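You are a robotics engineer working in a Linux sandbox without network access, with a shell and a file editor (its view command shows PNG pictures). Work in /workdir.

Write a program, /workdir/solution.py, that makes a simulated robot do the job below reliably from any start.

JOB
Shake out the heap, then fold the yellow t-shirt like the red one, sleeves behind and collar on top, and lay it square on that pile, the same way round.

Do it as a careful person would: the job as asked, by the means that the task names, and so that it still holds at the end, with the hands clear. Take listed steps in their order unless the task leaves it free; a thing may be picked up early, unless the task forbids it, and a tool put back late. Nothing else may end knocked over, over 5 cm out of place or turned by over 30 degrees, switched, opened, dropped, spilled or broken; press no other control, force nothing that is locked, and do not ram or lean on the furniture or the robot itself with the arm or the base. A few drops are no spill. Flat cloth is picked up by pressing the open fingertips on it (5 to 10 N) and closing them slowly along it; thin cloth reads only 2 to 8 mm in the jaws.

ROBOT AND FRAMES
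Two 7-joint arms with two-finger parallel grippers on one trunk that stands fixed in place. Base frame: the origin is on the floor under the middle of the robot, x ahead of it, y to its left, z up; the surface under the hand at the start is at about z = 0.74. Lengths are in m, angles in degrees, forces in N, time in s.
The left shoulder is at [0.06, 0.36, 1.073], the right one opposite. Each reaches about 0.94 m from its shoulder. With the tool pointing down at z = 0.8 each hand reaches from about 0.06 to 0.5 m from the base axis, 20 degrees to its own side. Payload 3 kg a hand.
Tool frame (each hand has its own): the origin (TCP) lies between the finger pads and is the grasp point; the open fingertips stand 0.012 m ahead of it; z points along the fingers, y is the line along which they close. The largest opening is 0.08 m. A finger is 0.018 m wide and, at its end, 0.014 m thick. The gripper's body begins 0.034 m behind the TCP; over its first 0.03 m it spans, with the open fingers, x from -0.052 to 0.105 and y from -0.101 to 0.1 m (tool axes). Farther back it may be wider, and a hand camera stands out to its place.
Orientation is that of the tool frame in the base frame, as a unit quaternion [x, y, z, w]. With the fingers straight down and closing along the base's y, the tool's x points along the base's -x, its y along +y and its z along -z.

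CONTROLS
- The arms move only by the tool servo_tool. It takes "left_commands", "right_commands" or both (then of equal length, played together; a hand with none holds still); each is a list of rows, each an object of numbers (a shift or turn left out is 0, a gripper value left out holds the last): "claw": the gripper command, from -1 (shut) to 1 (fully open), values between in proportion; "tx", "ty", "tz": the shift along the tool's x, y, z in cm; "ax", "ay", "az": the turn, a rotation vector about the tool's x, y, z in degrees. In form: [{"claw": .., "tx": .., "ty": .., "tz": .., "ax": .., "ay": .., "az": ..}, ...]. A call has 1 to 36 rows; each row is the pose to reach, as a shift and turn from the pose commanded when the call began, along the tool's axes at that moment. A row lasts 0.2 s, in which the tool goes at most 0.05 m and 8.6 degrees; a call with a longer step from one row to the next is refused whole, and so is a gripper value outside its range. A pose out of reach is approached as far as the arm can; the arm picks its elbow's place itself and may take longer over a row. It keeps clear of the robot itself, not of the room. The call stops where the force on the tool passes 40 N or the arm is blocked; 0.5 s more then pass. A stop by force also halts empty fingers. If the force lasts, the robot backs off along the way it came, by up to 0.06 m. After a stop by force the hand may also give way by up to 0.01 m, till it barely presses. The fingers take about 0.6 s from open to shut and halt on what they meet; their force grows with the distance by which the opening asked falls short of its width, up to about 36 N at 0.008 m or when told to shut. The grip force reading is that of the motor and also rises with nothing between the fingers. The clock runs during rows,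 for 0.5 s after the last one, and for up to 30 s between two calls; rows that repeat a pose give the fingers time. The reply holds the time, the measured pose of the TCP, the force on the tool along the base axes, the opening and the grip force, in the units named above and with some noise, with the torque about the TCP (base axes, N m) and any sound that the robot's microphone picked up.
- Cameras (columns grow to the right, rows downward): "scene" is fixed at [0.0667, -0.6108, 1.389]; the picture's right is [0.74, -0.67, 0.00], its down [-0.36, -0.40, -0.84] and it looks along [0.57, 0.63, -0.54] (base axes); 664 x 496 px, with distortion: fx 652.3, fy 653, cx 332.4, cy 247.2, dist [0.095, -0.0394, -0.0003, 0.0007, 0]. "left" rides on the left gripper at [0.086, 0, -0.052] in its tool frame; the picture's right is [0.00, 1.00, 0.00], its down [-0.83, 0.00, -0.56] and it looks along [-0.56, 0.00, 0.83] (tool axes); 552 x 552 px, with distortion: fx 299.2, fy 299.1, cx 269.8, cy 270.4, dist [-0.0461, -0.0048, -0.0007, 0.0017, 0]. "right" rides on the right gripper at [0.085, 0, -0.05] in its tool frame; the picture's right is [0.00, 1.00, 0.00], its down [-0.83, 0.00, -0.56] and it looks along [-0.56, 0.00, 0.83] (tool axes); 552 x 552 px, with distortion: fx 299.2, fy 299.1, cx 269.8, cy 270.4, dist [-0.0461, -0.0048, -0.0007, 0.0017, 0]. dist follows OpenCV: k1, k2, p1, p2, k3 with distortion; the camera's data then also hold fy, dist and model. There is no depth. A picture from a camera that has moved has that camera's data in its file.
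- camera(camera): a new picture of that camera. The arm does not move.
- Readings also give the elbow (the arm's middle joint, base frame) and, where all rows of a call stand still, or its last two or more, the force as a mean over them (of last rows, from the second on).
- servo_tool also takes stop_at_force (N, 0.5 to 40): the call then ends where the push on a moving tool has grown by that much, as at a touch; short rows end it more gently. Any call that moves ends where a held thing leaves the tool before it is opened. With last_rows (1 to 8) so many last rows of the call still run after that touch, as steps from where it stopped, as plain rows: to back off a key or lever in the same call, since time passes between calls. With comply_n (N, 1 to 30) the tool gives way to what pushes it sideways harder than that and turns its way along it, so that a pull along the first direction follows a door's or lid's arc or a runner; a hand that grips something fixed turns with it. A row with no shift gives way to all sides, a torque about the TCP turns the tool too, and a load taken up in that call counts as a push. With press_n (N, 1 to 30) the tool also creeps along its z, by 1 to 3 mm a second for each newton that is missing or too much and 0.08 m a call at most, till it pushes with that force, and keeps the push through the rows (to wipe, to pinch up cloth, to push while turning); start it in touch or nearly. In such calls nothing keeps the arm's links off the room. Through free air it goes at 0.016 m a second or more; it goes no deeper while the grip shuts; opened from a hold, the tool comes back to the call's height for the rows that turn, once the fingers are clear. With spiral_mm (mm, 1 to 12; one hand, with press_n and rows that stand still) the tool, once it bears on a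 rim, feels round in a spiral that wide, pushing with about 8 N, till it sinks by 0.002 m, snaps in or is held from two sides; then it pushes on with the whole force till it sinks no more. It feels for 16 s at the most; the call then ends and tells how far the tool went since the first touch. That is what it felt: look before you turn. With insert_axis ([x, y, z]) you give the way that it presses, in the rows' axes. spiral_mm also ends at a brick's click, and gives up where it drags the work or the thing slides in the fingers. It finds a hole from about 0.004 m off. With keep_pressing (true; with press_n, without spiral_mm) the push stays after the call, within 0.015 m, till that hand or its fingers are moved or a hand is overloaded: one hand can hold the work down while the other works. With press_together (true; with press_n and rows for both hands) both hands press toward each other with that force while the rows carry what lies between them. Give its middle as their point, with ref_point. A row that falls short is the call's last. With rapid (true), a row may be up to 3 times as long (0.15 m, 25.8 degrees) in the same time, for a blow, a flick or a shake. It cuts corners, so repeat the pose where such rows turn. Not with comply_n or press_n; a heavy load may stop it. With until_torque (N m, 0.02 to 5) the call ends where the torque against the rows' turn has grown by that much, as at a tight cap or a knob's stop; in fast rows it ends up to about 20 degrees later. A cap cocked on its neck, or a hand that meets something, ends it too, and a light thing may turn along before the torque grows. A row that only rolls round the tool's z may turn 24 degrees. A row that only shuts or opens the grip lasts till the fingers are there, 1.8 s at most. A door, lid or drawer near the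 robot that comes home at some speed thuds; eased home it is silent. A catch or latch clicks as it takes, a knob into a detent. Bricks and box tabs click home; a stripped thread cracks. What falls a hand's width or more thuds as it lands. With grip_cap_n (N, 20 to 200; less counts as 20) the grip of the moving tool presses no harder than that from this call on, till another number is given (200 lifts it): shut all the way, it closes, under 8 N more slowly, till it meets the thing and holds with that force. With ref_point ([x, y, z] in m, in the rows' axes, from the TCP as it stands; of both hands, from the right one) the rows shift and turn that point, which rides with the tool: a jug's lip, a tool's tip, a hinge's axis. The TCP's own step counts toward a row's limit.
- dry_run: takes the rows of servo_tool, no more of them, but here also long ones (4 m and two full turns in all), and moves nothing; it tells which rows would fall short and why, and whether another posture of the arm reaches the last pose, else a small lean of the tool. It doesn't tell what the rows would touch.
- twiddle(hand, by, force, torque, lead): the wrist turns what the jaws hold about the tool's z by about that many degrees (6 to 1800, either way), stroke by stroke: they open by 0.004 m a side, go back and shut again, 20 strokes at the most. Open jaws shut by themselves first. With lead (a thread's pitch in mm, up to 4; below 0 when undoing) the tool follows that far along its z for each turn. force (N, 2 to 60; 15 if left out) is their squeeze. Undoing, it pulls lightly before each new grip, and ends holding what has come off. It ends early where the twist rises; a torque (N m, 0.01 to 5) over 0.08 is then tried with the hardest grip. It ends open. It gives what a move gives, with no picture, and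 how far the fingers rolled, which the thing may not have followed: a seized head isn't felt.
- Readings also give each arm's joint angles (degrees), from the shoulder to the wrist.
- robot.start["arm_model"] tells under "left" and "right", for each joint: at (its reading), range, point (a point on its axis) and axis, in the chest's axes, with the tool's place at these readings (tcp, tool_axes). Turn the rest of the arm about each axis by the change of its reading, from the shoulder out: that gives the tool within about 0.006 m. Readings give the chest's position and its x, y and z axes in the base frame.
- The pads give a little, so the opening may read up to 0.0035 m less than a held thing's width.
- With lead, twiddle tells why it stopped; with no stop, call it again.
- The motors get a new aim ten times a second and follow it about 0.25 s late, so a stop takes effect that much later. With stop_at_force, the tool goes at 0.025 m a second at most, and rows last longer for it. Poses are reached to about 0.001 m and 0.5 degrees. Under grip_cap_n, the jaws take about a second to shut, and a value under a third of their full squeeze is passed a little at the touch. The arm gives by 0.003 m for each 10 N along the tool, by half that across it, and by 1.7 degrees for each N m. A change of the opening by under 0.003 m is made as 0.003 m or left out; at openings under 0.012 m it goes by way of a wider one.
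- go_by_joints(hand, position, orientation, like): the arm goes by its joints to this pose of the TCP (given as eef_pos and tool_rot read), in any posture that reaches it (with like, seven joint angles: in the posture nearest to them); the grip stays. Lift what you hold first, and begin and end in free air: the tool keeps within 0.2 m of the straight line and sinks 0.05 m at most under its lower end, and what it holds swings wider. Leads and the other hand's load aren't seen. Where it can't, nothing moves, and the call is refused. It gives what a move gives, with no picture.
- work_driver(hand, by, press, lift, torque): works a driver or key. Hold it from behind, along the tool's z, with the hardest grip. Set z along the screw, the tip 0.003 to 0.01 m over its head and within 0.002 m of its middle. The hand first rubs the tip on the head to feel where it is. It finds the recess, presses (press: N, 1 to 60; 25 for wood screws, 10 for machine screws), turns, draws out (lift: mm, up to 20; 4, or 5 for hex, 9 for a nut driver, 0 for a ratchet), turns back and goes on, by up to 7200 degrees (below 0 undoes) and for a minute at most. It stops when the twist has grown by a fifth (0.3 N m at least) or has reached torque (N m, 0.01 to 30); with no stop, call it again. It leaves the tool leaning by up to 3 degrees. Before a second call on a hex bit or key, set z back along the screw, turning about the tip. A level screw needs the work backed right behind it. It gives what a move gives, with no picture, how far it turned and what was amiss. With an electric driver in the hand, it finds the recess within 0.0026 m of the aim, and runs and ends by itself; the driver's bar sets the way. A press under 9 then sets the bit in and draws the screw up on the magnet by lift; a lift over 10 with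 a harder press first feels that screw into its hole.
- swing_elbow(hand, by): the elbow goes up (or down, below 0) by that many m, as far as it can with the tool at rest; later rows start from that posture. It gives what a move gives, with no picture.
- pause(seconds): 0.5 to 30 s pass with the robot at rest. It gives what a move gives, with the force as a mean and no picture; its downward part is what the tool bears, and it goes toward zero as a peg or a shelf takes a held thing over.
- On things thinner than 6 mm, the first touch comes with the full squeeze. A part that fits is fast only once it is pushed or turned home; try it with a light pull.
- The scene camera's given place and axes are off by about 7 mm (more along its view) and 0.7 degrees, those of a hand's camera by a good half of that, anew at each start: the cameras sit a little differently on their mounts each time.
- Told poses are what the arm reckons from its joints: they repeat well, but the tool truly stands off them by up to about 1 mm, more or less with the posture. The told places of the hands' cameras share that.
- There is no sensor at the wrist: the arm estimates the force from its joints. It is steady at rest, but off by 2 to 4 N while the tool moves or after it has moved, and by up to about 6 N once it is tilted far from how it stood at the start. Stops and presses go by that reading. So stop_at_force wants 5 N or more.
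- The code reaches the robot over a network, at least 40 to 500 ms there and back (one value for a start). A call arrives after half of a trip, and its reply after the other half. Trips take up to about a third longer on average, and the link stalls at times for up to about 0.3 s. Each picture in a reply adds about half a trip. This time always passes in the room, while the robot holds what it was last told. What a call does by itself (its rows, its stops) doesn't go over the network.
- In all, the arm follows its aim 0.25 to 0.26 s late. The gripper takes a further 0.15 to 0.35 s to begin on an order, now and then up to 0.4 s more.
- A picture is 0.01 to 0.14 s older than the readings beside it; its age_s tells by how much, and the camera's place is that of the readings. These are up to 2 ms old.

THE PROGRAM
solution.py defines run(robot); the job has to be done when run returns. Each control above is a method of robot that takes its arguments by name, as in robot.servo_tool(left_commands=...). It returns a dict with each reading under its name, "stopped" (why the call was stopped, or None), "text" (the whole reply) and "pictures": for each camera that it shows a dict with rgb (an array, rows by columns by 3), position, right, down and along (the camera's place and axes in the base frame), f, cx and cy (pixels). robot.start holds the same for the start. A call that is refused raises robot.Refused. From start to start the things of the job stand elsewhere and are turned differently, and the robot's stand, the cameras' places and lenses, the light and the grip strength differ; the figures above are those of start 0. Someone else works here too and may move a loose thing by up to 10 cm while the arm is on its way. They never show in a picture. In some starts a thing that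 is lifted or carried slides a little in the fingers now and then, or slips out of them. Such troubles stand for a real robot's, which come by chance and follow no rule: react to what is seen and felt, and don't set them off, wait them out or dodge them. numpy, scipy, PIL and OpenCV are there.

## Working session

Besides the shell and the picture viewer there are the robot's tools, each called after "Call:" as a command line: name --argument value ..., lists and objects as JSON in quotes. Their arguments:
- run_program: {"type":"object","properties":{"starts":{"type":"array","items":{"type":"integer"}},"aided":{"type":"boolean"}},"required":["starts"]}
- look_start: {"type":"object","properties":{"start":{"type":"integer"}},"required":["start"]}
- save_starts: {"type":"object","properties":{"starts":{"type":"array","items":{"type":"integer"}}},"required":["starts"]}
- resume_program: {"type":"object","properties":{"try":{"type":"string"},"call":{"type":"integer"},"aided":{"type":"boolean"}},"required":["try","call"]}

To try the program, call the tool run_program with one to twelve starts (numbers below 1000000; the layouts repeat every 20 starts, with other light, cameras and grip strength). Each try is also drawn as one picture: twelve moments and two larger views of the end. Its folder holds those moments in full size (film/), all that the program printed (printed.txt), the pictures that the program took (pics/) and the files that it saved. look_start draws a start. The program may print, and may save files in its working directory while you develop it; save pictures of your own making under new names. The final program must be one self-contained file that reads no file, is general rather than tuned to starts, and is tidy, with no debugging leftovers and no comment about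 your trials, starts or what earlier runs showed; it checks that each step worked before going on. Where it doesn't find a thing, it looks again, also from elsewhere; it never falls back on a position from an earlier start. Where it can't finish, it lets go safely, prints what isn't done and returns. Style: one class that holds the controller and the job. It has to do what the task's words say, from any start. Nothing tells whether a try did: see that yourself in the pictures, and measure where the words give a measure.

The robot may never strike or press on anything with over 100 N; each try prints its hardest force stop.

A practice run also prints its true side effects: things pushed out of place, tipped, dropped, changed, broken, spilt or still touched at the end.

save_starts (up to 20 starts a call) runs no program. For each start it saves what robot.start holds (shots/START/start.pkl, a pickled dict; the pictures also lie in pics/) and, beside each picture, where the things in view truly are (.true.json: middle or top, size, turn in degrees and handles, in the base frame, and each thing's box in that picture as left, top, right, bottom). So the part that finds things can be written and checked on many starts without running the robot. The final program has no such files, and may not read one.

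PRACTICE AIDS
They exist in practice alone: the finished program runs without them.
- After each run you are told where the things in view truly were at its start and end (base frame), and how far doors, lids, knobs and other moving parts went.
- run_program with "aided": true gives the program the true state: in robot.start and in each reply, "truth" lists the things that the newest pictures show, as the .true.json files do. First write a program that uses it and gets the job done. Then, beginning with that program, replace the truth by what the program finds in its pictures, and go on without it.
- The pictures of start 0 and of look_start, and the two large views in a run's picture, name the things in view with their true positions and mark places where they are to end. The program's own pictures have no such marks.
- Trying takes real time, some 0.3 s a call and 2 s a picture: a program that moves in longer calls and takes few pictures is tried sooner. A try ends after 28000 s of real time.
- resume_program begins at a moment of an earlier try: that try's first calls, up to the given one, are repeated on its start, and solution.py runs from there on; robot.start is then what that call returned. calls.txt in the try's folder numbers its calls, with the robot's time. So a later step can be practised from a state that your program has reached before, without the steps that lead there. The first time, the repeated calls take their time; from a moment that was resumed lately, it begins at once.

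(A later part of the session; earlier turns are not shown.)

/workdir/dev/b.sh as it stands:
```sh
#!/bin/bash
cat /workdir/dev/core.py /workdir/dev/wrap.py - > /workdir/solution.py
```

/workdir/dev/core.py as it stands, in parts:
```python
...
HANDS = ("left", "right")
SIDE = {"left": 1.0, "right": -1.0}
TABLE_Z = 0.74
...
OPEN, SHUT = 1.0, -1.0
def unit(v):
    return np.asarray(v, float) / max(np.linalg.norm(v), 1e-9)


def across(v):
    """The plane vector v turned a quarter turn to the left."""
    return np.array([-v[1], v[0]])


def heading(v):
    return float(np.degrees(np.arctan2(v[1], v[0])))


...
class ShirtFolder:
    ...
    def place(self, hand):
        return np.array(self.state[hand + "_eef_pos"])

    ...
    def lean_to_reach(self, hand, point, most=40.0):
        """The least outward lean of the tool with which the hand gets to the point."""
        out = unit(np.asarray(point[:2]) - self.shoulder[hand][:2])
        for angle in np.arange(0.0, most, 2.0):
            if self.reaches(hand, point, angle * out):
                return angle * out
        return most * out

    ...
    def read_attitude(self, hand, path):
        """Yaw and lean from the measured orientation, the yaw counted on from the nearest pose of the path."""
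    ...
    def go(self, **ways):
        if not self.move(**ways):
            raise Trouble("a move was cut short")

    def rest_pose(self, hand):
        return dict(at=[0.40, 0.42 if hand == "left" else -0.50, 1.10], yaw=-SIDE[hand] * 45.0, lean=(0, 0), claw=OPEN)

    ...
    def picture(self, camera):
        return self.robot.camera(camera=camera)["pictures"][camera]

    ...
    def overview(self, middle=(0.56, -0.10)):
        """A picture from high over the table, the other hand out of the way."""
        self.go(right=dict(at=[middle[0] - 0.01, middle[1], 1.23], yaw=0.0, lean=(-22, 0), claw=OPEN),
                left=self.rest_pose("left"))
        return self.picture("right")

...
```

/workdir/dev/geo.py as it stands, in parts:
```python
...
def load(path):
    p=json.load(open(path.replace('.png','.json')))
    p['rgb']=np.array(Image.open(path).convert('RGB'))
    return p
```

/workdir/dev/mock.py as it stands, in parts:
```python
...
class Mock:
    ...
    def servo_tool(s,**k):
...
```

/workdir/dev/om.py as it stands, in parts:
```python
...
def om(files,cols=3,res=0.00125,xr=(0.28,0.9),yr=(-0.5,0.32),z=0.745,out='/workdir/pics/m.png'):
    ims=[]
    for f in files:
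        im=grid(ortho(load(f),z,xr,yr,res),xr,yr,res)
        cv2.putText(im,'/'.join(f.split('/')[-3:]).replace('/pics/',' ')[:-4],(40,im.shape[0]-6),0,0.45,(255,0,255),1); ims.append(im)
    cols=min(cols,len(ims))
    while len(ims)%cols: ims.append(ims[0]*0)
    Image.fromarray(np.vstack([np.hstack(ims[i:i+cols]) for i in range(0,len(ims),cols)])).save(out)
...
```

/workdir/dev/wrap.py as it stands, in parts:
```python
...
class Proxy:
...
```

```bash
cd /workdir; cat dev/mock.py; cat dev/om.py; cat dev/mont.py; cat dev/geo.py; ls runs; ls runs/007_start0 runs/007_start0/pics; cat runs/007_start0/calls.txt
```

```text
"""Kinematic stand-in: checks row limits and reach, shows a fixed top-view texture."""
import sys,pickle,numpy as np,cv2,os
sys.path.insert(0,'/workdir/dev')
import geo
from scipy.spatial.transform import Rotation as R
class Refused(Exception): pass
class Mock:
    Refused=Refused
    def __init__(s,start=0,texture=None):
        s.start=pickle.load(open(f'/workdir/shots/{start}/start.pkl','rb')); s.t=0
        s.p={h:np.array(s.start[h+'_eef_pos']) for h in('left','right')}; s.R={h:R.from_quat(s.start[h+'_tool_rot']) for h in s.p}; s.g={h:0.08 for h in s.p}
        s.tex=geo.ortho(geo.load(texture or '/workdir/runs/005_start3/pics/041_left.png'),0.745,(0.0,1.2),(-1.0,0.6),0.001)
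        s.worst=0; s.close=9
    def rep(s,stopped=None,text=''):
        d=dict(stopped=stopped,text=text,time=round(s.t,1),pictures={})
        for h in s.p: d.update({h+'_eef_pos':s.p[h].tolist(),h+'_tool_rot':s.R[h].as_quat().tolist(),h+'_finger_gap':s.g[h],h+'_contact_force':[0,0,0]})
        return d
    def servo_tool(s,**k):
        hs=[h for h in s.p if h+'_commands' in k]; p0={h:s.p[h].copy() for h in hs}; R0={h:s.R[h] for h in hs}
        n=len(k[hs[0]+'_commands']); assert 1<=n<=36 and all(len(k[h+'_commands'])==n for h in hs)
        f=3 if k.get('rapid') else 1; assert not(k.get('rapid') and 'press_n' in k)
        for i in range(n):
            for h in hs:
                r=k[h+'_commands'][i]
                p=p0[h]+R0[h].apply([r.get(a,0)/100 for a in('tx','ty','tz')]); Q=R0[h]*R.from_rotvec([r.get(a,0) for a in('ax','ay','az')],degrees=True)
                if np.linalg.norm(p-s.p[h])>0.0501*f or np.degrees((s.R[h].inv()*Q).magnitude())>8.6*f: raise Refused(f'long row {i} {p-s.p[h]} {np.degrees((s.R[h].inv()*Q).magnitude())}')
                ax=Q.apply([0,0,1]); arm=p-0.207*ax-[0.06,0.36 if h=='left' else -0.36,1.073]; al=arm@ax
                st=np.hypot(al,np.linalg.norm(arm-al*ax)-0.088); s.worst=max(s.worst,st)
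                if st>0.718: print('OUT OF REACH',h,p.round(3),round(st,3)); return s.rep(None,'out of reach')
                s.p[h]=p; s.R[h]=Q
                if 'claw' in r: assert -1<=r['claw']<=1; s.g[h]=max(0.003,(r['claw']+1)*0.04)
            s.t+=0.2; s.close=min(s.close,np.linalg.norm(s.p['left']-s.p['right']))
            if 'stop_at_force' in k and len(hs)==2 and np.linalg.norm(s.p['left']-s.p['right'])>0.4: return s.rep('force')
        if 'press_n' in k:
            for h in hs: s.p[h][2]=0.756
        s.t+=0.7
        return s.rep()
    def pause(s,seconds): s.t+=seconds; return s.rep()
    def camera(s,camera):
        h=camera; Q=s.R[h]
        pic=dict(position=s.p[h]+Q.apply([0.086,0,-0.052]),right=Q.apply([0,1,0]),down=Q.apply([-0.8257,0,-0.5642]),along=Q.apply([-0.5642,0,0.8257]),f=299.2,fy=299.2,cx=270,cy=270,dist=np.zeros(5))
        u,v=np.meshgrid(np.arange(552.),np.arange(552.))
        d=pic['along']+((u-270)/299.2)[...,None]*pic['right']+((v-270)/299.2)[...,None]*pic['down']
        P=pic['position']+d*((0.745-pic['position'][2])/np.minimum(d[...,2],-1e-3))[...,None]
        pic['rgb']=cv2.remap(s.tex,((0.6-P[...,1])*1000).astype('f4'),((1.2-P[...,0])*1000).astype('f4'),cv2.INTER_LINEAR)
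        return dict(stopped=None,text='',pictures={h:pic})
if __name__=='__main__':
    os.makedirs('/tmp/mock',exist_ok=True); os.chdir('/tmp/mock')
    ns={}; exec(compile(open('/workdir/solution.py').read(),'solution.py','exec'),ns)
    m=Mock(int(sys.argv[1]) if len(sys.argv)>1 else 3,sys.argv[2] if len(sys.argv)>2 else None); ns['run'](m); print('time',m.t,'worst stretch',m.worst,'closest',m.close)
import sys,glob; sys.path.insert(0,'/workdir/dev')
from geo import *
def om(files,cols=3,res=0.00125,xr=(0.28,0.9),yr=(-0.5,0.32),z=0.745,out='/workdir/pics/m.png'):
    ims=[]
    for f in files:
        im=grid(ortho(load(f),z,xr,yr,res),xr,yr,res)
        cv2.putText(im,'/'.join(f.split('/')[-3:]).replace('/pics/',' ')[:-4],(40,im.shape[0]-6),0,0.45,(255,0,255),1); ims.append(im)
    cols=min(cols,len(ims))
    while len(ims)%cols: ims.append(ims[0]*0)
    Image.fromarray(np.vstack([np.hstack(ims[i:i+cols]) for i in range(0,len(ims),cols)])).save(out)
if __name__=='__main__': om(sys.argv[3:],int(sys.argv[2]),float(sys.argv[1])/1000)
import sys,glob,os
from PIL import Image,ImageDraw
def mont(files,out,w=552,cols=3):
    ims=[Image.open(f).convert('RGB') for f in files]
    h=max(int(im.size[1]*w/im.size[0]) for im in ims)
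    cols=min(cols,len(ims)); rows=(len(ims)+cols-1)//cols
    M=Image.new('RGB',(w*cols,h*rows))
    for i,(f,im) in enumerate(zip(files,ims)):
        im=im.resize((w,int(im.size[1]*w/im.size[0])),Image.LANCZOS)
        ImageDraw.Draw(im).text((3,3),'/'.join(f.split('/')[-3:]).replace('/pics/',' '),fill=(255,0,255))
        M.paste(im,((i%cols)*w,(i//cols)*h))
    M.save(out)
if __name__=='__main__':
    mont(sys.argv[3:],'/workdir/pics/m.png',int(sys.argv[1]),int(sys.argv[2]))
import numpy as np, cv2, pickle, json
from PIL import Image
def project(p, P):
    P=np.asarray(P,float)
    d=P-np.asarray(p['position'])
    x=d@np.asarray(p['right']); y=d@np.asarray(p['down']); z=d@np.asarray(p['along'])
    z=np.where(z>1e-3,z,np.nan)
    x=x/z;y=y/z
    k1,k2,p1,p2,k3=p.get('dist',[0]*5)
    r2=x*x+y*y
    s=1+k1*r2+k2*r2*r2+k3*r2**3
    xd=x*s+2*p1*x*y+p2*(r2+2*x*x); yd=y*s+p1*(r2+2*y*y)+2*p2*x*y
    u=p['f']*xd+p['cx']; v=p.get('fy',p['f'])*yd+p['cy']
    bad=~(r2<2.5)
    return np.where(bad,-1,u),np.where(bad,-1,v)
def ortho(p,z=0.74,xr=(0.1,1.0),yr=(-0.9,0.6),res=0.001):
    xs=np.arange(xr[1],xr[0],-res); ys=np.arange(yr[1],yr[0],-res)
    X,Y=np.meshgrid(xs,ys,indexing='ij')
    u,v=project(p,np.stack([X,Y,np.full_like(X,z)],-1))
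    return cv2.remap(p['rgb'],u.astype('f4'),v.astype('f4'),cv2.INTER_CUBIC)
def grid(im,xr,yr,res,step=0.1):
    im=im.copy()
    for x in np.arange(np.ceil(xr[0]/step)*step,xr[1],step):
        r=int(round((xr[1]-x)/res)); cv2.line(im,(0,r),(im.shape[1],r),(255,255,255),1) if False else None
        cv2.putText(im,f'{x:.1f}',(2,r+4),0,0.4,(255,255,255),1)
        for y in np.arange(np.ceil(yr[0]/step)*step,yr[1],step):
            c=int(round((yr[1]-y)/res)); cv2.drawMarker(im,(c,r),(255,255,255),cv2.MARKER_CROSS,5)
    for y in np.arange(np.ceil(yr[0]/step)*step,yr[1],step):
        c=int(round((yr[1]-y)/res)); cv2.putText(im,f'{y:.1f}',(c-12,12),0,0.4,(255,255,255),1)
    return im
def load(path):
    p=json.load(open(path.replace('.png','.json')))
    p['rgb']=np.array(Image.open(path).convert('RGB'))
    return p
002_start1
003_start0
004_start0
004_start16
004_start2
004_start5
005_start0
005_start1
005_start10
005_start11
005_start2
005_start3
005_start4
005_start5
005_start6
005_start7
005_start8
005_start9
006_start0
007_start0
007_start1
007_start10
007_start17
007_start19
007_start2
007_start3
007_start4
007_start5
007_start6
007_start7
007_start8
runs/007_start0:
calls.txt
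film
film.png
log.txt
pics
printed.txt
shots.pkl
solution.py

runs/007_start0/pics:
000_left.json
000_left.png
000_right.json
000_right.png
000_scene.json
000_scene.png
002_right.json
002_right.png
004_right.json
004_right.png
017_right.json
017_right.png
029_right.json
029_right.png
1 1.6 s servo_tool
2 1.6 s camera
3 2.9 s servo_tool
4 3.0 s camera
5 5.4 s servo_tool
6 9.7 s servo_tool
7 11.8 s servo_tool
8 17.8 s servo_tool
9 20.2 s servo_tool
10 24.6 s servo_tool
11 26.6 s servo_tool
12 28.5 s servo_tool
13 28.5 s camera
14 30.8 s servo_tool
15 34.3 s servo_tool
16 36.4 s servo_tool
17 38.2 s servo_tool
18 39.7 s servo_tool
19 43.7 s servo_tool
20 45.6 s servo_tool
21 47.8 s servo_tool
22 47.9 s camera
```

```bash
cd /workdir; cat runs/007_start0/log.txt; python dev/om.py 1.5 4 $(for s in 0 1 7 19; do ls runs/007_start$s/pics/*_right.png | tail -3 | head -3; done | head -12); ls runs/007_start*/pics/*right.png | wc -l
```

```text
1 overview/survey t=1.6 r=2 L[0.399,0.42,1.1] F[-1.9,1.1,0.2] g80.0 R[0.509,-0.14,1.23] F[-0.7,-1.0,-0.6] g80.0 
2 CAM right ['overview', 'survey'] 0.2 top 0.851 [[0.451, -0.135, 0.741], [0.523, -0.126, 0.741], [0.58, -0.229, 0.741], [0.475, -0.054, 0.741]] [0.614, -0.152, 0.745]
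table 0.3220000000000002 0.8880000000000007 0.256000000000001 -0.34599999999999953
3 overview/see_shirt t=2.9 r=5 L[0.401,0.42,1.1] F[-0.8,-0.5,0.4] g80.0 R[0.552,-0.101,1.231] F[-1.0,-0.3,-1.5] g80.0 
4 CAM right ['overview', 'see_shirt'] 0.2 top 0.851 [[0.451, -0.135, 0.741], [0.523, -0.126, 0.741], [0.58, -0.229, 0.741], [0.475, -0.054, 0.741]] [0.614, -0.152, 0.745]
pair [ 0.585 -0.226] [ 0.475 -0.049]
5 pinch/spread t=5.4 r=17 L[0.473,-0.051,0.774] F[0.8,2.7,0.5] g40.1 R[0.584,-0.227,0.772] F[0.1,-2.1,-1.7] g40.1 
6 pinch/spread t=9.7 r=97 L[0.474,-0.052,0.757] F[-3.2,0.6,7.0] g4.0 R[0.587,-0.225,0.755] F[1.4,0.1,8.9] g4.6 
7 spread t=11.8 r=136 L[0.521,0.056,1.167] F[-1.6,1.3,0.8] g3.2 R[0.521,-0.145,1.165] F[-0.1,-0.9,-2.2] g4.6 
8 spread t=17.8 r=206 L[0.523,0.182,1.17] F[-0.7,1.4,2.0] g2.3 R[0.521,-0.272,1.169] F[-0.2,-0.7,-1.2] g4.6 stopped in row 14 (left hand): the force on the tool changed by as much as was asked; the 
9 spread t=20.2 r=238 L[0.522,0.178,1.189] F[-0.8,0.2,0.2] g2.3 R[0.522,-0.268,1.189] F[-0.5,0.3,-1.4] g4.6 
10 spread t=24.6 r=303 L[0.372,0.178,0.771] F[-0.4,1.5,0.8] g2.3 R[0.371,-0.267,0.772] F[1.3,0.8,-0.8] g4.6 
11 let_go/spread t=26.6 r=324 L[0.372,0.179,0.871] F[-0.8,0.7,0.9] g40.3 R[0.371,-0.268,0.871] F[0.9,-0.1,-2.0] g39.5 
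12 overview/see_shirt t=28.5 r=328 L[0.4,0.42,1.1] F[0.8,0.4,1.0] g80.0 R[0.552,-0.101,1.231] F[-1.1,-1.3,-0.9] g79.4 
13 CAM right ['overview', 'see_shirt'] 0.68 top 0.778 [[0.672, 0.089, 0.751], [0.645, -0.228, 0.747], [0.356, -0.263, 0.755], [0.393, 0.181, 0.741]] [0.488, -0.052, 0.754]
pair [0.659 0.078] [ 0.635 -0.21 ]
14 pinch/spread t=30.8 r=335 L[0.66,0.079,0.77] F[0.4,0.6,-0.1] g40.1 R[0.635,-0.209,0.772] F[0.9,1.3,-0.8] g39.5 
15 pinch/spread t=34.3 r=364 L[0.66,0.077,0.755] F[-4.2,1.0,8.5] g7.4 R[0.635,-0.208,0.755] F[-1.6,0.1,7.0] g6.8 
16 spread t=36.4 r=384 L[0.521,0.096,1.165] F[-1.5,2.3,1.1] g2.7 R[0.522,-0.186,1.166] F[-0.2,-0.8,0.7] g2.5 
17 spread t=38.2 r=397 L[0.522,0.116,1.166] F[-0.8,-1.7,-0.7] g2.7 R[0.523,-0.206,1.167] F[0.4,4.2,-1.1] g2.5 stopped in row 3 (right hand): the force on the tool changed by as much as was asked; the 
18 spread t=39.7 r=409 L[0.523,0.112,1.19] F[-1.1,-1.5,-0.8] g2.7 R[0.523,-0.203,1.19] F[-0.6,1.4,-1.5] g2.5 
19 spread t=43.7 r=442 L[0.741,0.11,0.771] F[-1.1,-0.5,1.6] g2.7 R[0.742,-0.201,0.771] F[-1.1,1.3,-0.3] g2.5 
20 let_go/spread t=45.6 r=453 L[0.741,0.111,0.87] F[-0.9,-1.0,1.4] g39.7 R[0.743,-0.202,0.87] F[-0.7,1.4,-0.8] g39.5 
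21 overview/see_shirt t=47.8 r=455 L[0.401,0.421,1.099] F[-1.5,2.0,0.7] g79.6 R[0.552,-0.099,1.231] F[-1.7,-2.0,-0.2] g79.4 
22 CAM right ['overview', 'see_shirt'] 0.93 top 0.767 [[0.759, 0.121, 0.742], [0.766, -0.197, 0.747], [0.405, -0.21, 0.743], [0.405, 0.128, 0.741]] [0.339, -0.053, 0.742]
54
```

View /workdir/pics/m.png

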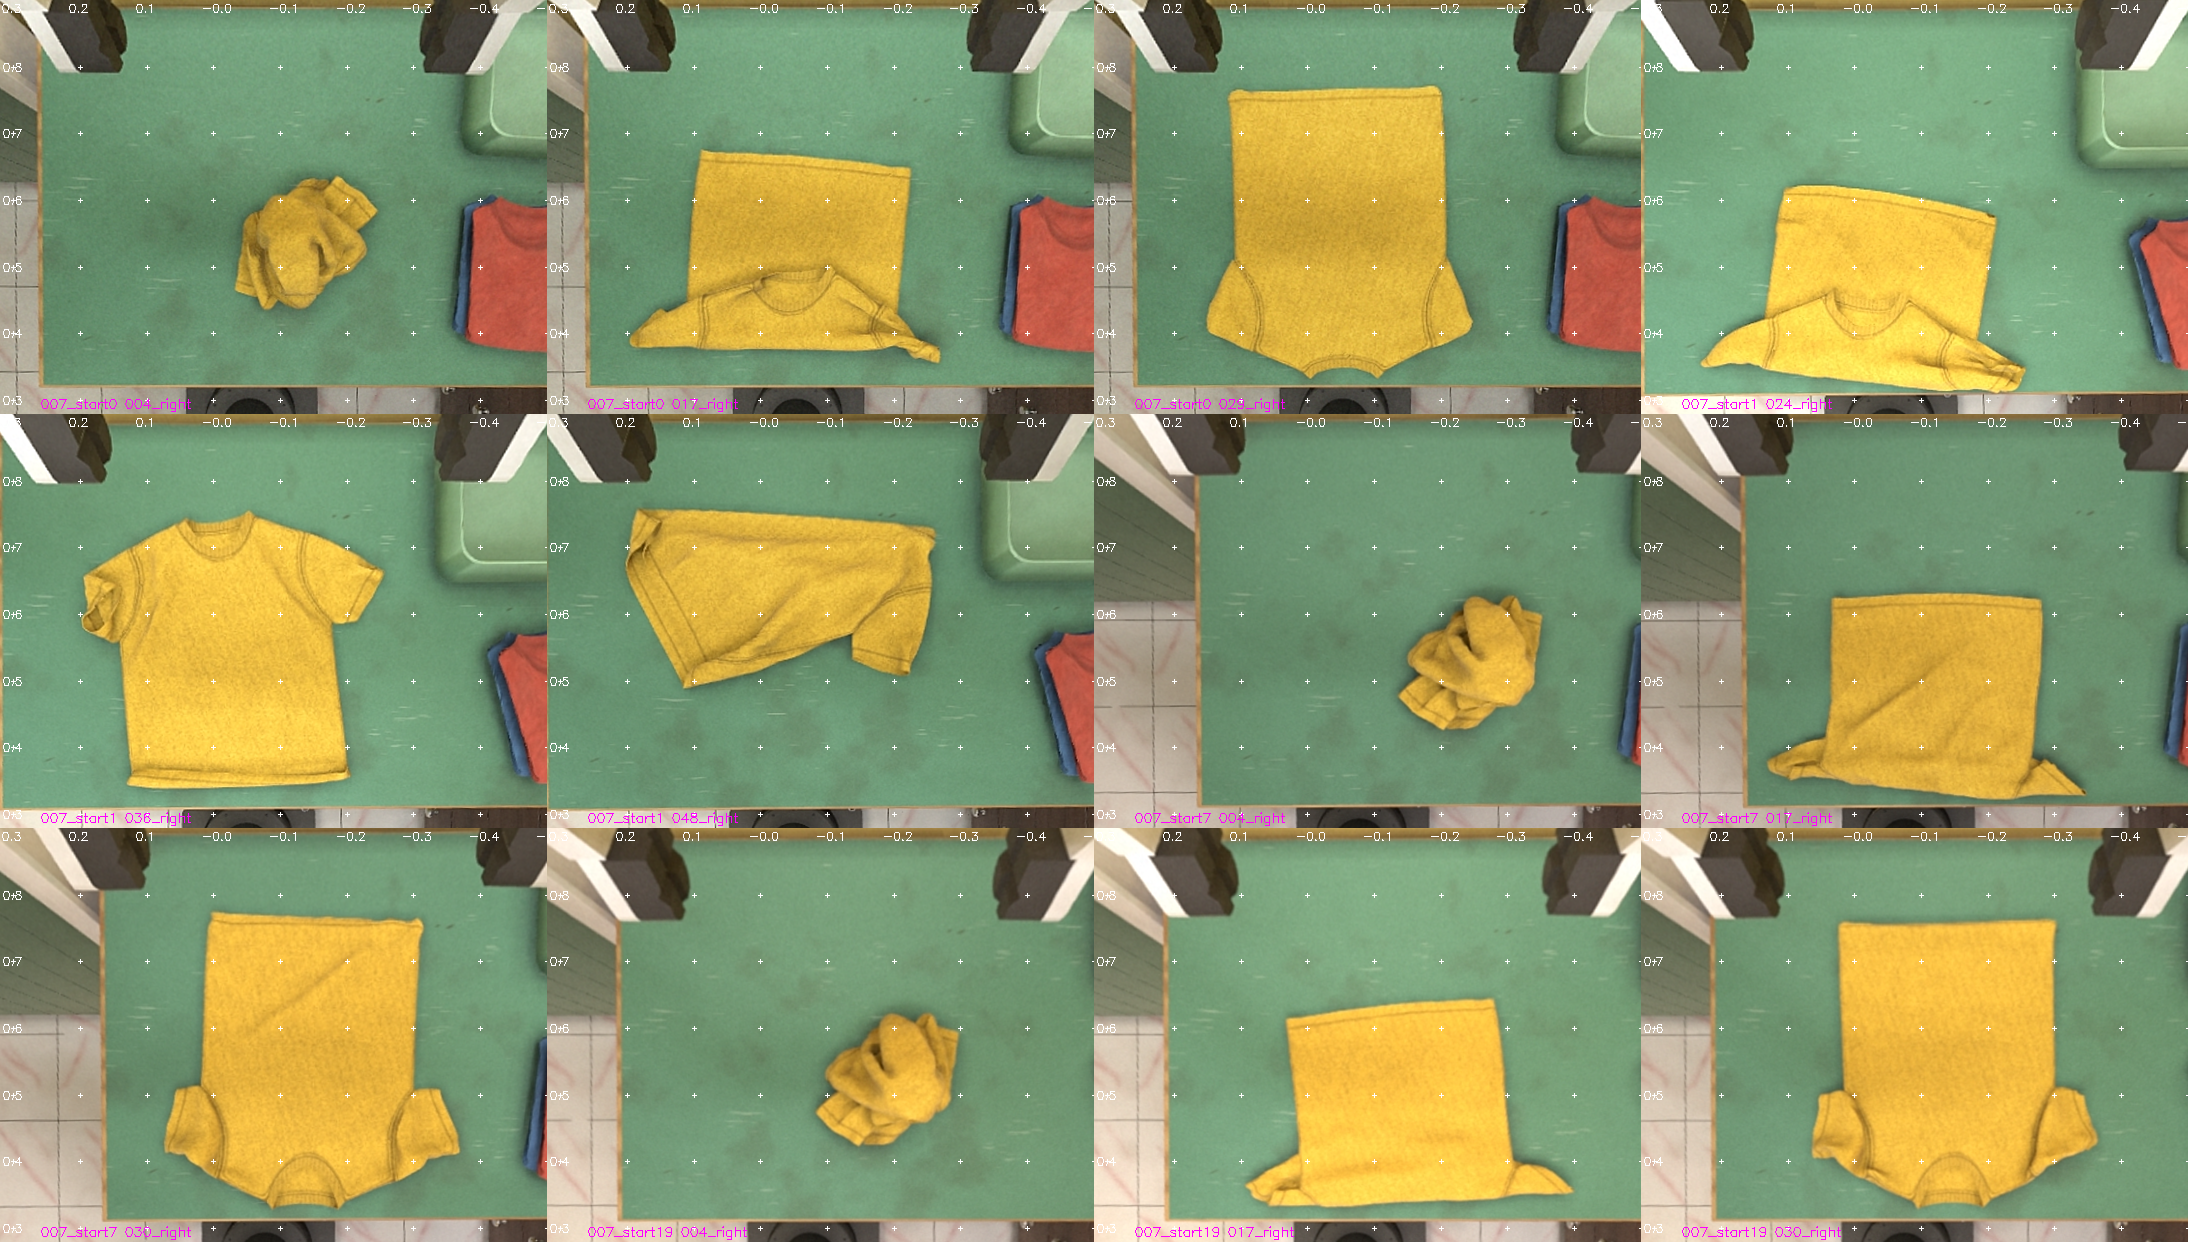

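View /workdir/start0/pics/000_scene.png

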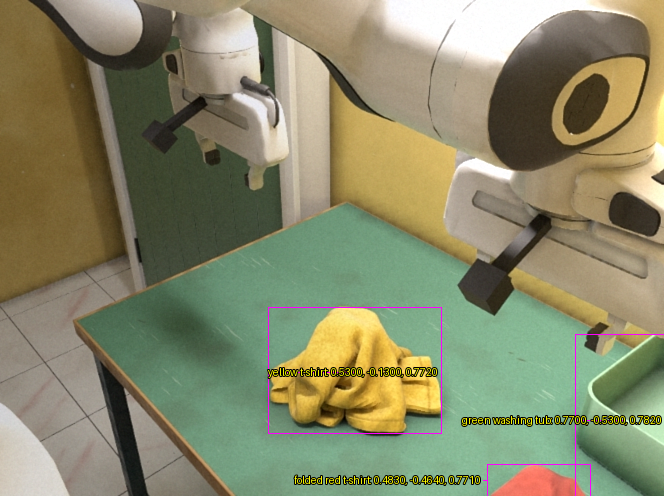

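```bash
cd /workdir; python - <<'E'
import pickle,numpy as np
s=pickle.load(open('shots/0/start.pkl','rb'))
print(s.keys())
for h in ('left','right'):
    m=s['arm_model'][h]
    for k,v in m.items(): print(h,k,np.round(v,4).tolist())
E
cat runs/007_start2/log.txt | cut -c1-330 | tail -5
```

```text
dict_keys(['stopped', 'text', 'time', 'left_eef_pos', 'left_tool_rot', 'left_contact_force', 'left_ft_torque', 'left_finger_gap', 'left_grasp_force', 'left_joint angles', 'left_elbow', 'right_eef_pos', 'right_tool_rot', 'right_contact_force', 'right_ft_torque', 'right_finger_gap', 'right_grasp_force', 'right_joint angles', 'right_elbow', 'chest position', 'chest axes', 'pictures', 'arm_model'])
left at [32.21, -1.2, 4.14, 126.57, 0.01, 54.59, 36.24]
left range [[-164.0, 164.0], [-99.0, 99.0], [-164.0, 164.0], [6.0, 174.0], [-164.0, 164.0], [-33.0, 179.0], [-209.0, 119.0]]
left point [[0.06, 0.36, 0.0], [0.06, 0.36, 0.0], [0.0544, 0.3635, 0.3159], [0.1208, 0.3146, 0.3176], [0.4116, 0.1009, 0.1626], [0.4116, 0.1009, 0.1626], [0.4826, 0.0489, 0.0556]]
left axis [[0.0, 0.0, -1.0], [0.533, 0.8461, 0.0], [0.0177, -0.0111, -0.9998], [0.5927, 0.8054, 0.0015], [-0.6572, 0.4825, 0.579], [0.5926, 0.8055, 0.0013], [-0.0012, -0.0008, 1.0]]
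8 spread t=19.0 r=225 L[0.461,0.232,1.17] F[-1.1,-3.9,-0.1] g3.1 R[0.46,-0.226,1.169] F[1.6,2.7,-0.2] g2.9 stopped in row 14 (right hand): the force on the tool changed by as much as was asked; the
9 spread t=20.7 r=253 L[0.46,0.228,1.188] F[0.5,-4.3,-0.6] g3.1 R[0.461,-0.223,1.189] F[1.1,2.1,-1.9] g2.9 
10 spread t=24.4 r=308 L[0.31,0.229,0.772] F[-0.3,-2.9,1.0] g3.1 R[0.31,-0.221,0.77] F[0.7,1.9,-0.5] g2.9 
11 let_go/spread t=29.8 r=362 L[0.31,0.229,0.831] F[0.0,0.0,-1.2] g40.1 R[0.311,-0.222,0.801] F[2.6,0.2,-1.3] g39.8  right hand out of reach, approached as far as the arm can: row 6 (row 6: joint 4 at its end (1 is at the shoulder); short by 0.029 m and 0.0 degrees)
12 overview/see_shirt t=32.0 r=366 L[0.328,0.268,0.885] F[-1.7,-1.2,-0.4] g79.9 R[0.31,-0.222,0.801] F[2.3,-0.2,-1.4] g79.9  right hand out of reach, approached as far as the arm can: row 1 (row 1: joint 4 at its end (1 is at the shoulder); short by 0.096 m and 18.0 degrees)Traceback (most recent call last):
  File "<stdin>", line 6, in <module>
    return _wrapfunc(a, 'round', decimals=decimals, out=out)
    return _wrapit(obj, method, *args, **kwds)
    result = getattr(arr, method)(*args, **kwds)
numpy._core._exceptions._UFuncOutputCastingError: Cannot cast ufunc 'multiply' output from dtype('float64') to dtype('bool') with casting rule 'same_kind'
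```

```bash
cd /workdir; cat >> dev/wrap.py <<'E'

def begin(robot):
    """Controller for a fresh or resumed try."""
    st = robot.start
    if 'arm_model' not in st:
        st['arm_model'] = {h: dict(point=[[0.06, 0.36 * SIDE[h], 0.0]]) for h in HANDS}
    st.setdefault('chest position', [0, 0, 1.073])
    px = Proxy(robot); f = ShirtFolder(px)
    for h in HANDS:
        f.read_attitude(h, [(np.r_[f.place(h), -SIDE[h] * 60.0, 0, 0], None)])
    return px, f
E
cat > dev/exp.py <<'E'
def edge_pinch(f, grips, opening=0.035, inset=0.03):
    """grips: hand -> (edge point, inward direction, yaw)"""
    claw=f.claw(opening); ways={}
    for h,(e,w,yaw) in grips.items():
        p=e+w*(inset-opening/2)
        lean=f.lean_to_reach(h,[*p,TABLE_Z+0.014],24.0)
        ways[h]=[dict(at=[*p,TABLE_Z+0.12],yaw=yaw,lean=lean,claw=claw),dict(at=[*p,TABLE_Z+0.06]),dict(at=[*p,TABLE_Z+0.028])]
    f.go(**ways)
    cmd={}
    for h,(e,w,yaw) in grips.items():
        d=Rotation.from_quat(f.state[h+'_tool_rot']).inv().apply([*w,0])*(opening/2-0.002)*100
        rows=[dict(claw=claw)]*5
        for i in range(8):
            s=float(np.clip(i/5,0,1))
            rows.append(dict(claw=claw+(SHUT-claw)*min(1,(i+1)/5),tx=d[0]*s+0.03*(-1)**i,ty=d[1]*s,az=0.3*(-1)**i))
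        cmd[h+'_commands']=rows
    f.state.update(f.robot.servo_tool(**cmd,press_n=8))

def flap(f,h,e,t,yaw,inset=0.03,spy=None):
    w=unit(t-e); edge_pinch(f,{h:(e,w,yaw)},inset=inset)
    a=e+w*inset; b=t-w*inset; r=np.linalg.norm(b-a)/2; c=(a+b)/2
    way=[]
    for ang in (30,60,90,120,150,180):
        p=c-w*r*np.cos(np.radians(ang))
        at=[*p,TABLE_Z+0.016+0.012*ang/180+0.85*r*np.sin(np.radians(ang))]
        way.append(dict(at=at,lean=f.lean_to_reach(h,at)))
    if spy: f.picture(spy)
    f.go(step=0.03,**{h:way})
    if spy: f.picture(spy)
    p=f.place(h); cl=f.claw(0.03)
    f.go(step=0.05,settle=0,**{h:[dict(at=p+[0,0,z],claw=cl) for z in (0.001,0.002,0.003)]+[dict(at=p+[*(w*0.02),0.003]),dict(at=p+[*(w*0.04),0.008]),dict(at=p+[*(w*0.05),0.05]),dict(at=p+[*(w*0.05),0.12])]})

def run(robot):
    px,f=begin(robot)
    N=np.array([0.328,-0.053]); u=unit(np.array([0.7625,-0.038])-N); v=across(u)
    P=lambda a,b: N+a*u+b*v
    W=0.088; yaw=heading(u)
    try:
        f.go(right=dict(at=[0.55,-0.25,1.05],yaw=90,lean=(0,0)))
        flap(f,'left',P(0.10,0.20),P(0.10,2*W-0.20),yaw-180,spy='right')
        f.picture('right')
        flap(f,'left',P(0.41,0.16),P(0.41,2*W-0.16),yaw-180,spy='right')
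        f.overview((0.56,-0.10))
        f.go(left=dict(at=[0.55,0.2,1.05],yaw=-90,lean=(0,0)))
        flap(f,'right',P(0.41,-0.16),P(0.41,-2*W+0.16),yaw+180,spy='left')
        f.picture('left')
        flap(f,'right',P(0.10,-0.20),P(0.10,-2*W+0.20),yaw+180,spy='left')
        f.go(left=f.rest_pose('left'))
        f.overview((0.56,-0.10))
    except Trouble as e: print('trouble',e)
E
dev/b.sh < dev/exp.py; python dev/mock.py 0; cat /tmp/mock/log.txt | cut -c1-200
```

```text
time 53.50000000000018 worst stretch 0.7022042981787153 closest 0.2554586092898774
1  t=1.9 r=0 R[0.55,-0.25,1.05] F[0,0,0] g80.0 
2 edge_pinch/flap t=5.0 r=0 L[0.421,0.138,0.768] F[0,0,0] g35.0 
3 edge_pinch/flap t=8.3 r=0 L[0.422,0.122,0.756] F[0,0,0] g3.0 
4 CAM right ['flap']
5 flap t=11.6 r=0 L[0.428,-0.044,0.768] F[0,0,0] g3.0 
6 CAM right ['flap']
7 flap t=13.9 r=0 L[0.429,-0.094,0.888] F[0,0,0] g30.0 
8 CAM right []
9 edge_pinch/flap t=16.0 r=0 L[0.733,0.109,0.768] F[0,0,0] g35.0 
10 edge_pinch/flap t=19.3 r=0 L[0.733,0.093,0.756] F[0,0,0] g3.0 
11 CAM right ['flap']
12 flap t=21.4 r=0 L[0.736,0.007,0.768] F[0,0,0] g3.0 
13 CAM right ['flap']
14 flap t=23.7 r=0 L[0.738,-0.043,0.888] F[0,0,0] g30.0 
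15 overview t=26.0 r=0 L[0.4,0.42,1.1] F[0,0,0] g80.0 R[0.55,-0.1,1.23] F[0,0,0] g80.0 
16 CAM right ['overview']
17  t=27.5 r=0 L[0.55,0.2,1.05] F[0,0,0] g80.0 
18 edge_pinch/flap t=30.6 r=0 R[0.743,-0.186,0.768] F[0,0,0] g35.0 
19 edge_pinch/flap t=33.9 r=0 R[0.742,-0.171,0.756] F[0,0,0] g3.0 
20 CAM left ['flap']
21 flap t=36.0 r=0 R[0.739,-0.085,0.768] F[0,0,0] g3.0 
22 CAM left ['flap']
23 flap t=38.3 r=0 R[0.738,-0.035,0.888] F[0,0,0] g30.0 
24 CAM left []
25 edge_pinch/flap t=40.4 r=0 R[0.434,-0.237,0.768] F[0,0,0] g35.0 
26 edge_pinch/flap t=43.7 r=0 R[0.434,-0.221,0.756] F[0,0,0] g3.0 
27 CAM left ['flap']
28 flap t=47.0 r=0 R[0.428,-0.056,0.768] F[0,0,0] g3.0 
29 CAM left ['flap']
30 flap t=49.3 r=0 R[0.426,-0.006,0.888] F[0,0,0] g30.0 
31  t=50.8 r=0 L[0.4,0.42,1.1] F[0,0,0] g80.0 
32 overview t=53.5 r=0 L[0.4,0.42,1.1] F[0,0,0] g80.0 R[0.55,-0.1,1.23] F[0,0,0] g80.0 
33 CAM right ['overview']
```

Call:
resume_program --try "007_start0" --call 21 --aided true

```text
start 0: the program ran to its end; ended at 101 s after 33 calls; force stops 0; side effects: none; picture: runs/008_start0/film.png
truly, at the start (base frame, m): yellow t-shirt middle [0.53, -0.13, 0.772], its own corners (two of the hem, then the upper outer ends) [[0.451, -0.135, 0.741], [0.523, -0.126, 0.741], [0.58, -0.229, 0.741], [0.475, -0.054, 0.741]], the middle of its top edge [0.614, -0.152, 0.745], 20% lying open; folded red t-shirt middle [0.483, -0.464, 0.771], turned -95.0 degrees; folded blue t-shirt middle [0.493, -0.466, 0.75], turned -98.0 degrees; green washing tub middle [0.77, -0.53, 0.782], turned -93.0 degrees
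truly, at the end (base frame, m): yellow t-shirt middle [0.538, -0.048, 0.748], its own corners (two of the hem, then the upper outer ends) [[0.734, -0.024, 0.757], [0.745, -0.043, 0.756], [0.426, -0.069, 0.767], [0.42, -0.04, 0.758]], the middle of its top edge [0.34, -0.052, 0.742], 48% lying open
```

```bash
cd /workdir; cat runs/008_start0/log.txt | cut -c1-200; ls runs/008_start0/pics/*.png; python dev/mont.py 480 4 $(ls runs/008_start0/pics/*.png | grep -v '/000_')
```

```text
1 _run_code t=49.6 r=2 R[0.55,-0.25,1.05] F[-0.3,-0.3,0.3] g79.4 
2 edge_pinch/flap t=52.1 r=10 L[0.421,0.138,0.768] F[-1.1,0.3,1.5] g35.2 
3 edge_pinch/flap t=55.3 r=47 L[0.422,0.123,0.758] F[-2.4,4.3,8.2] g3.6 
4 CAM right ['flap', '_run_code'] 0.92 top 0.766 [[0.759, 0.121, 0.742], [0.765, -0.197, 0.747], [0.405, -0.21, 0.743], [0.405, 0.124, 0.741]] [0.34, -0.05, 0.742]
5 flap t=58.5 r=97 L[0.427,-0.044,0.766] F[0.4,0.7,1.8] g3.6 
6 CAM right ['flap', '_run_code'] 0.74 top 0.772 [[0.722, 0.113, 0.742], [0.765, -0.197, 0.747], [0.405, -0.21, 0.743], [0.412, -0.038, 0.751]] [0.339, -0.05, 0.742]
7 flap t=60.7 r=129 L[0.429,-0.094,0.886] F[-1.4,0.2,-0.5] g29.6 
8 CAM right ['_run_code', '_run_module_as_main'] 0.74 top 0.768 [[0.722, 0.113, 0.742], [0.765, -0.197, 0.747], [0.405, -0.21, 0.743], [0.414, -0.057, 0.759]] [0.339, -0.05, 0.742]
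9 edge_pinch/flap t=62.7 r=136 L[0.734,0.108,0.767] F[0.3,1.6,0.7] g34.8 
10 edge_pinch/flap t=65.9 r=176 L[0.735,0.094,0.755] F[-0.8,4.4,8.0] g2.7 
11 CAM right ['flap', '_run_code'] 0.74 top 0.766 [[0.724, 0.094, 0.741], [0.765, -0.195, 0.747], [0.405, -0.21, 0.743], [0.417, -0.057, 0.759]] [0.339, -0.05, 0.742]
12 flap t=67.9 r=213 L[0.734,0.006,0.765] F[-0.2,2.1,1.6] g2.7 
13 CAM right ['flap', '_run_code'] 0.69 top 0.782 [[0.723, 0.006, 0.751], [0.765, -0.195, 0.747], [0.405, -0.21, 0.743], [0.419, -0.056, 0.76]] [0.339, -0.05, 0.742]
14 flap t=70.2 r=244 L[0.736,-0.045,0.884] F[-1.4,1.0,0.7] g29.6 
15 overview t=72.8 r=247 L[0.401,0.421,1.1] F[-0.7,0.3,-0.2] g80.0 R[0.55,-0.1,1.23] F[-0.1,-0.5,-0.8] g79.4 
16 CAM right ['overview', '_run_code'] 0.7 top 0.778 [[0.731, -0.021, 0.757], [0.765, -0.195, 0.747], [0.405, -0.21, 0.743], [0.419, -0.056, 0.76]] [0.339, -0.05, 0.742]
17 _run_code t=74.2 r=250 L[0.549,0.199,1.05] F[-1.5,0.6,0.9] g80.0 
18 edge_pinch/flap t=77.1 r=254 R[0.742,-0.184,0.767] F[0.0,-1.2,-0.7] g35.3 
19 edge_pinch/flap t=80.3 r=288 R[0.742,-0.17,0.755] F[-1.0,-3.4,8.1] g3.2 
20 CAM left ['flap', '_run_code'] 0.68 top 0.777 [[0.734, -0.025, 0.757], [0.759, -0.178, 0.75], [0.406, -0.21, 0.743], [0.419, -0.056, 0.76]] [0.34, -0.05, 0.742]
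21 flap t=82.4 r=316 R[0.738,-0.084,0.763] F[0.0,-1.3,2.8] g3.2 
22 CAM left ['flap', '_run_code'] 0.58 top 0.777 [[0.734, -0.024, 0.757], [0.755, -0.092, 0.759], [0.425, -0.203, 0.743], [0.419, -0.056, 0.76]] [0.34, -0.051, 0.742]
23 flap t=84.6 r=344 R[0.737,-0.034,0.882] F[0.5,-0.6,-2.4] g30.2 
24 CAM left ['_run_code', '_run_module_as_main'] 0.58 top 0.776 [[0.734, -0.024, 0.757], [0.756, -0.068, 0.76], [0.425, -0.203, 0.743], [0.419, -0.056, 0.76]] [0.34, -0.051, 0.742]
25 edge_pinch/flap t=88.0 r=358 R[0.435,-0.238,0.769] F[-0.8,-1.9,-0.2] g35.3 
26 edge_pinch/flap t=91.2 r=404 R[0.436,-0.223,0.757] F[-0.6,-4.3,6.1] g3.0 
27 CAM left ['flap', '_run_code'] 0.59 top 0.776 [[0.734, -0.024, 0.757], [0.756, -0.07, 0.761], [0.426, -0.205, 0.742], [0.419, -0.057, 0.76]] [0.341, -0.054, 0.742]
28 flap t=94.4 r=452 R[0.426,-0.056,0.767] F[-0.6,0.1,2.0] g3.0 
29 CAM left ['flap', '_run_code'] 0.49 top 0.776 [[0.734, -0.024, 0.757], [0.745, -0.043, 0.756], [0.431, -0.089, 0.754], [0.417, -0.054, 0.747]] [0.34, -0.053, 0.742]
30 flap t=96.6 r=485 R[0.424,-0.005,0.886] F[0.0,0.7,-1.5] g30.0 
31 _run_code t=98.0 r=487 L[0.4,0.42,1.1] F[-0.9,1.5,0.3] g80.0 
32 overview t=100.5 r=490 L[0.401,0.42,1.1] F[0.1,1.5,0.3] g80.0 R[0.55,-0.101,1.23] F[-0.8,-0.4,-1.1] g80.0 
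33 CAM right ['overview', '_run_code'] 0.48 top 0.776 [[0.734, -0.024, 0.757], [0.745, -0.043, 0.756], [0.426, -0.069, 0.767], [0.42, -0.04, 0.758]] [0.34, -0.052, 0.742]
runs/008_start0/pics/035_right.png
runs/008_start0/pics/037_right.png
runs/008_start0/pics/040_right.png
runs/008_start0/pics/044_right.png
runs/008_start0/pics/046_right.png
runs/008_start0/pics/050_right.png
runs/008_start0/pics/055_left.png
runs/008_start0/pics/057_left.png
runs/008_start0/pics/059_left.png
runs/008_start0/pics/063_left.png
runs/008_start0/pics/066_left.png
runs/008_start0/pics/071_right.png
```

View /workdir/pics/m.png

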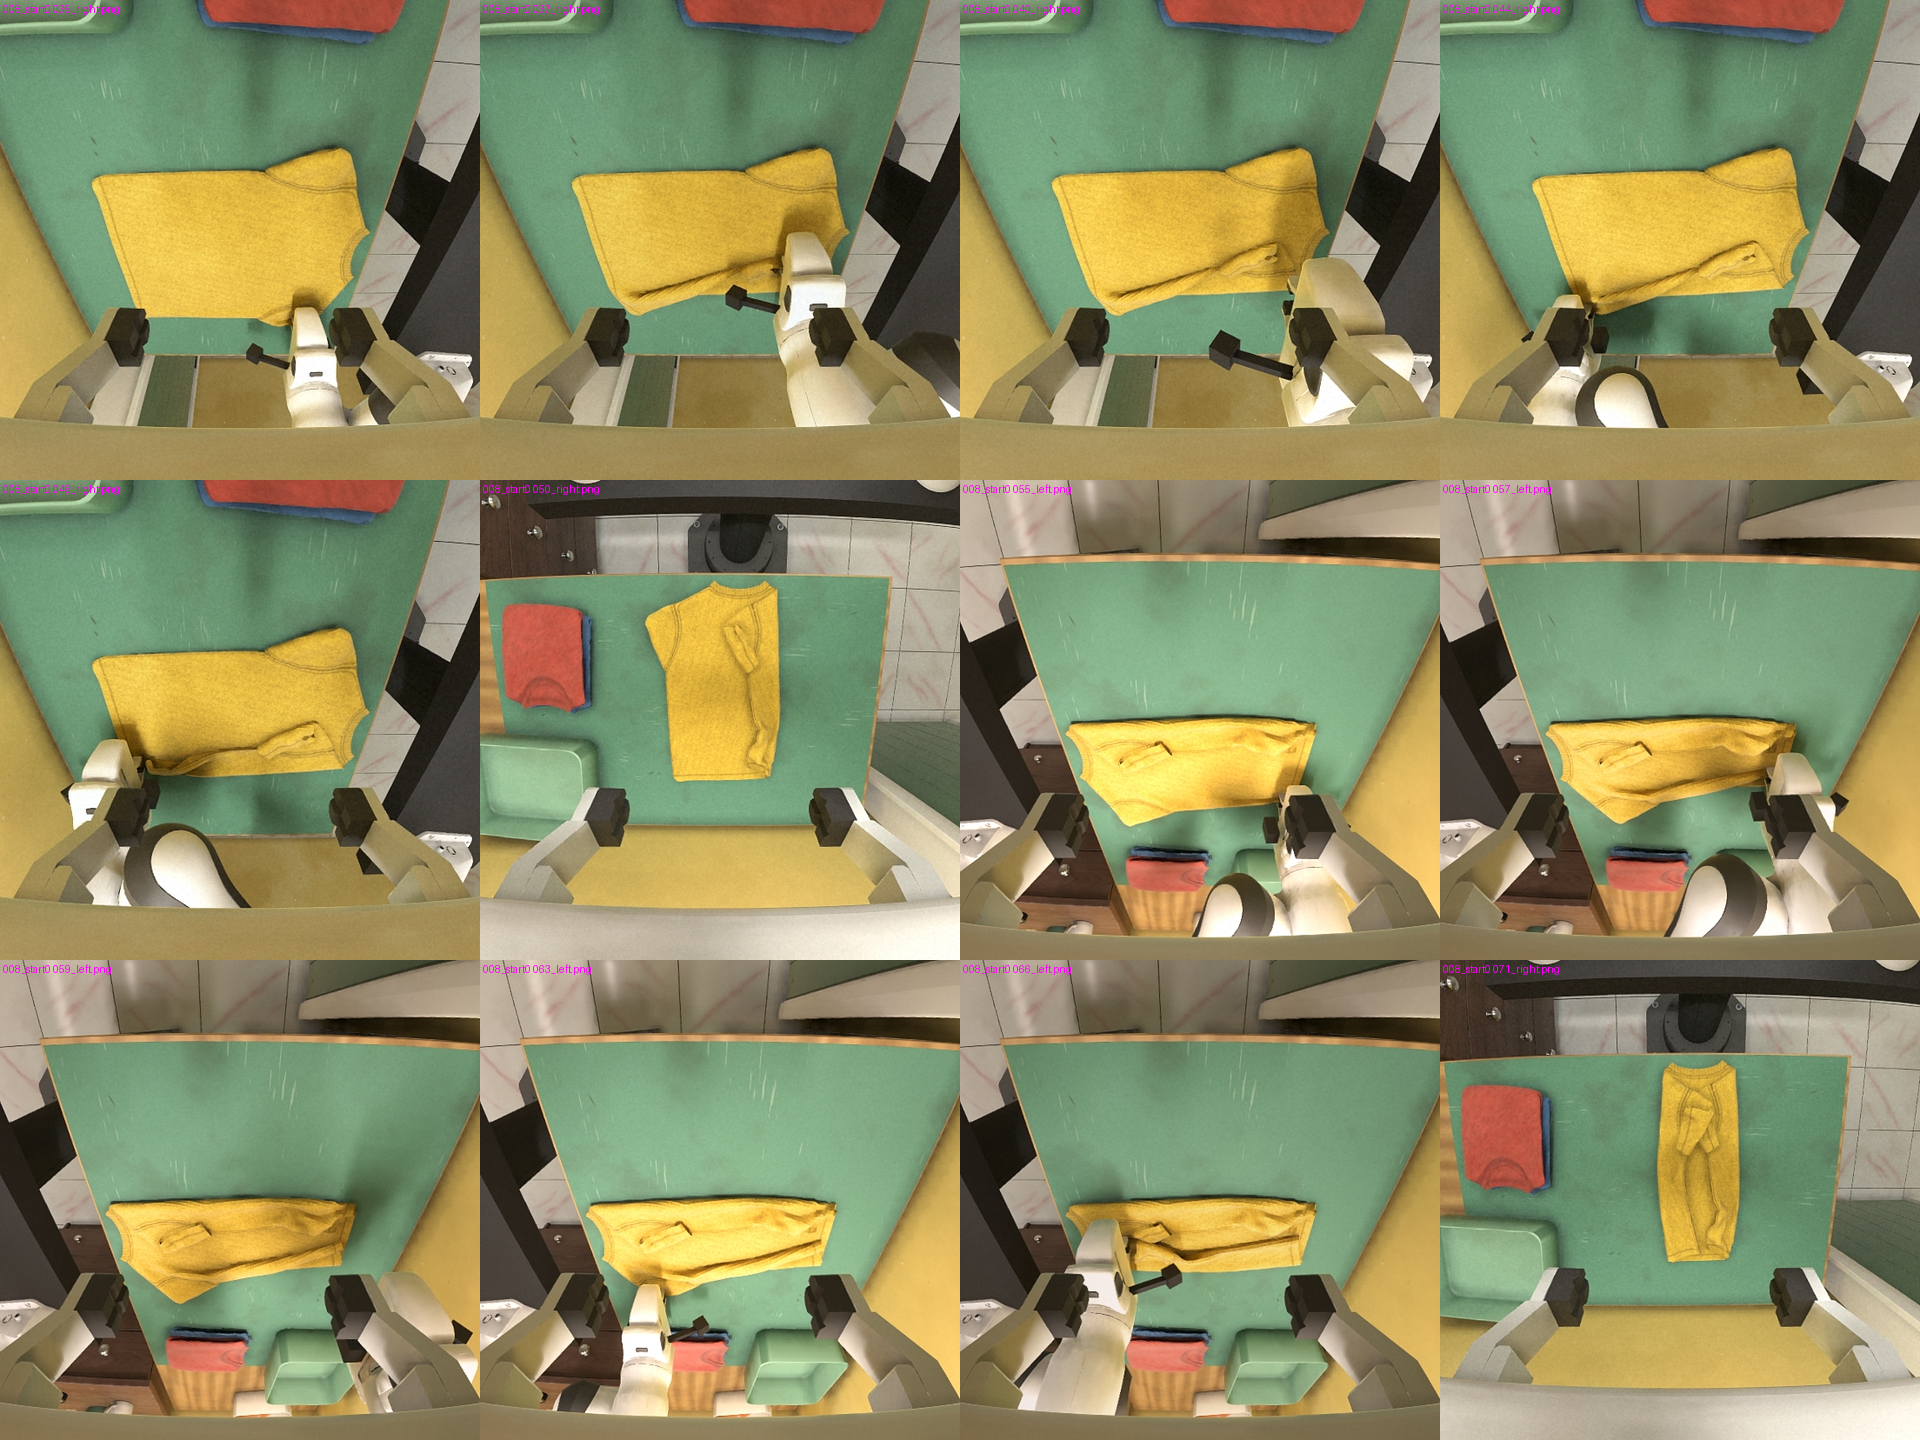

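```bash
cd /workdir; python - <<'E'
import sys; sys.path.insert(0,'dev')
from om import om
d='runs/008_start0/pics/'
om([d+'040_right.png',d+'050_right.png',d+'059_left.png',d+'071_right.png'],4,0.0008,(0.3,0.8),(-0.26,0.16))
E
```

```text
(no output)
```

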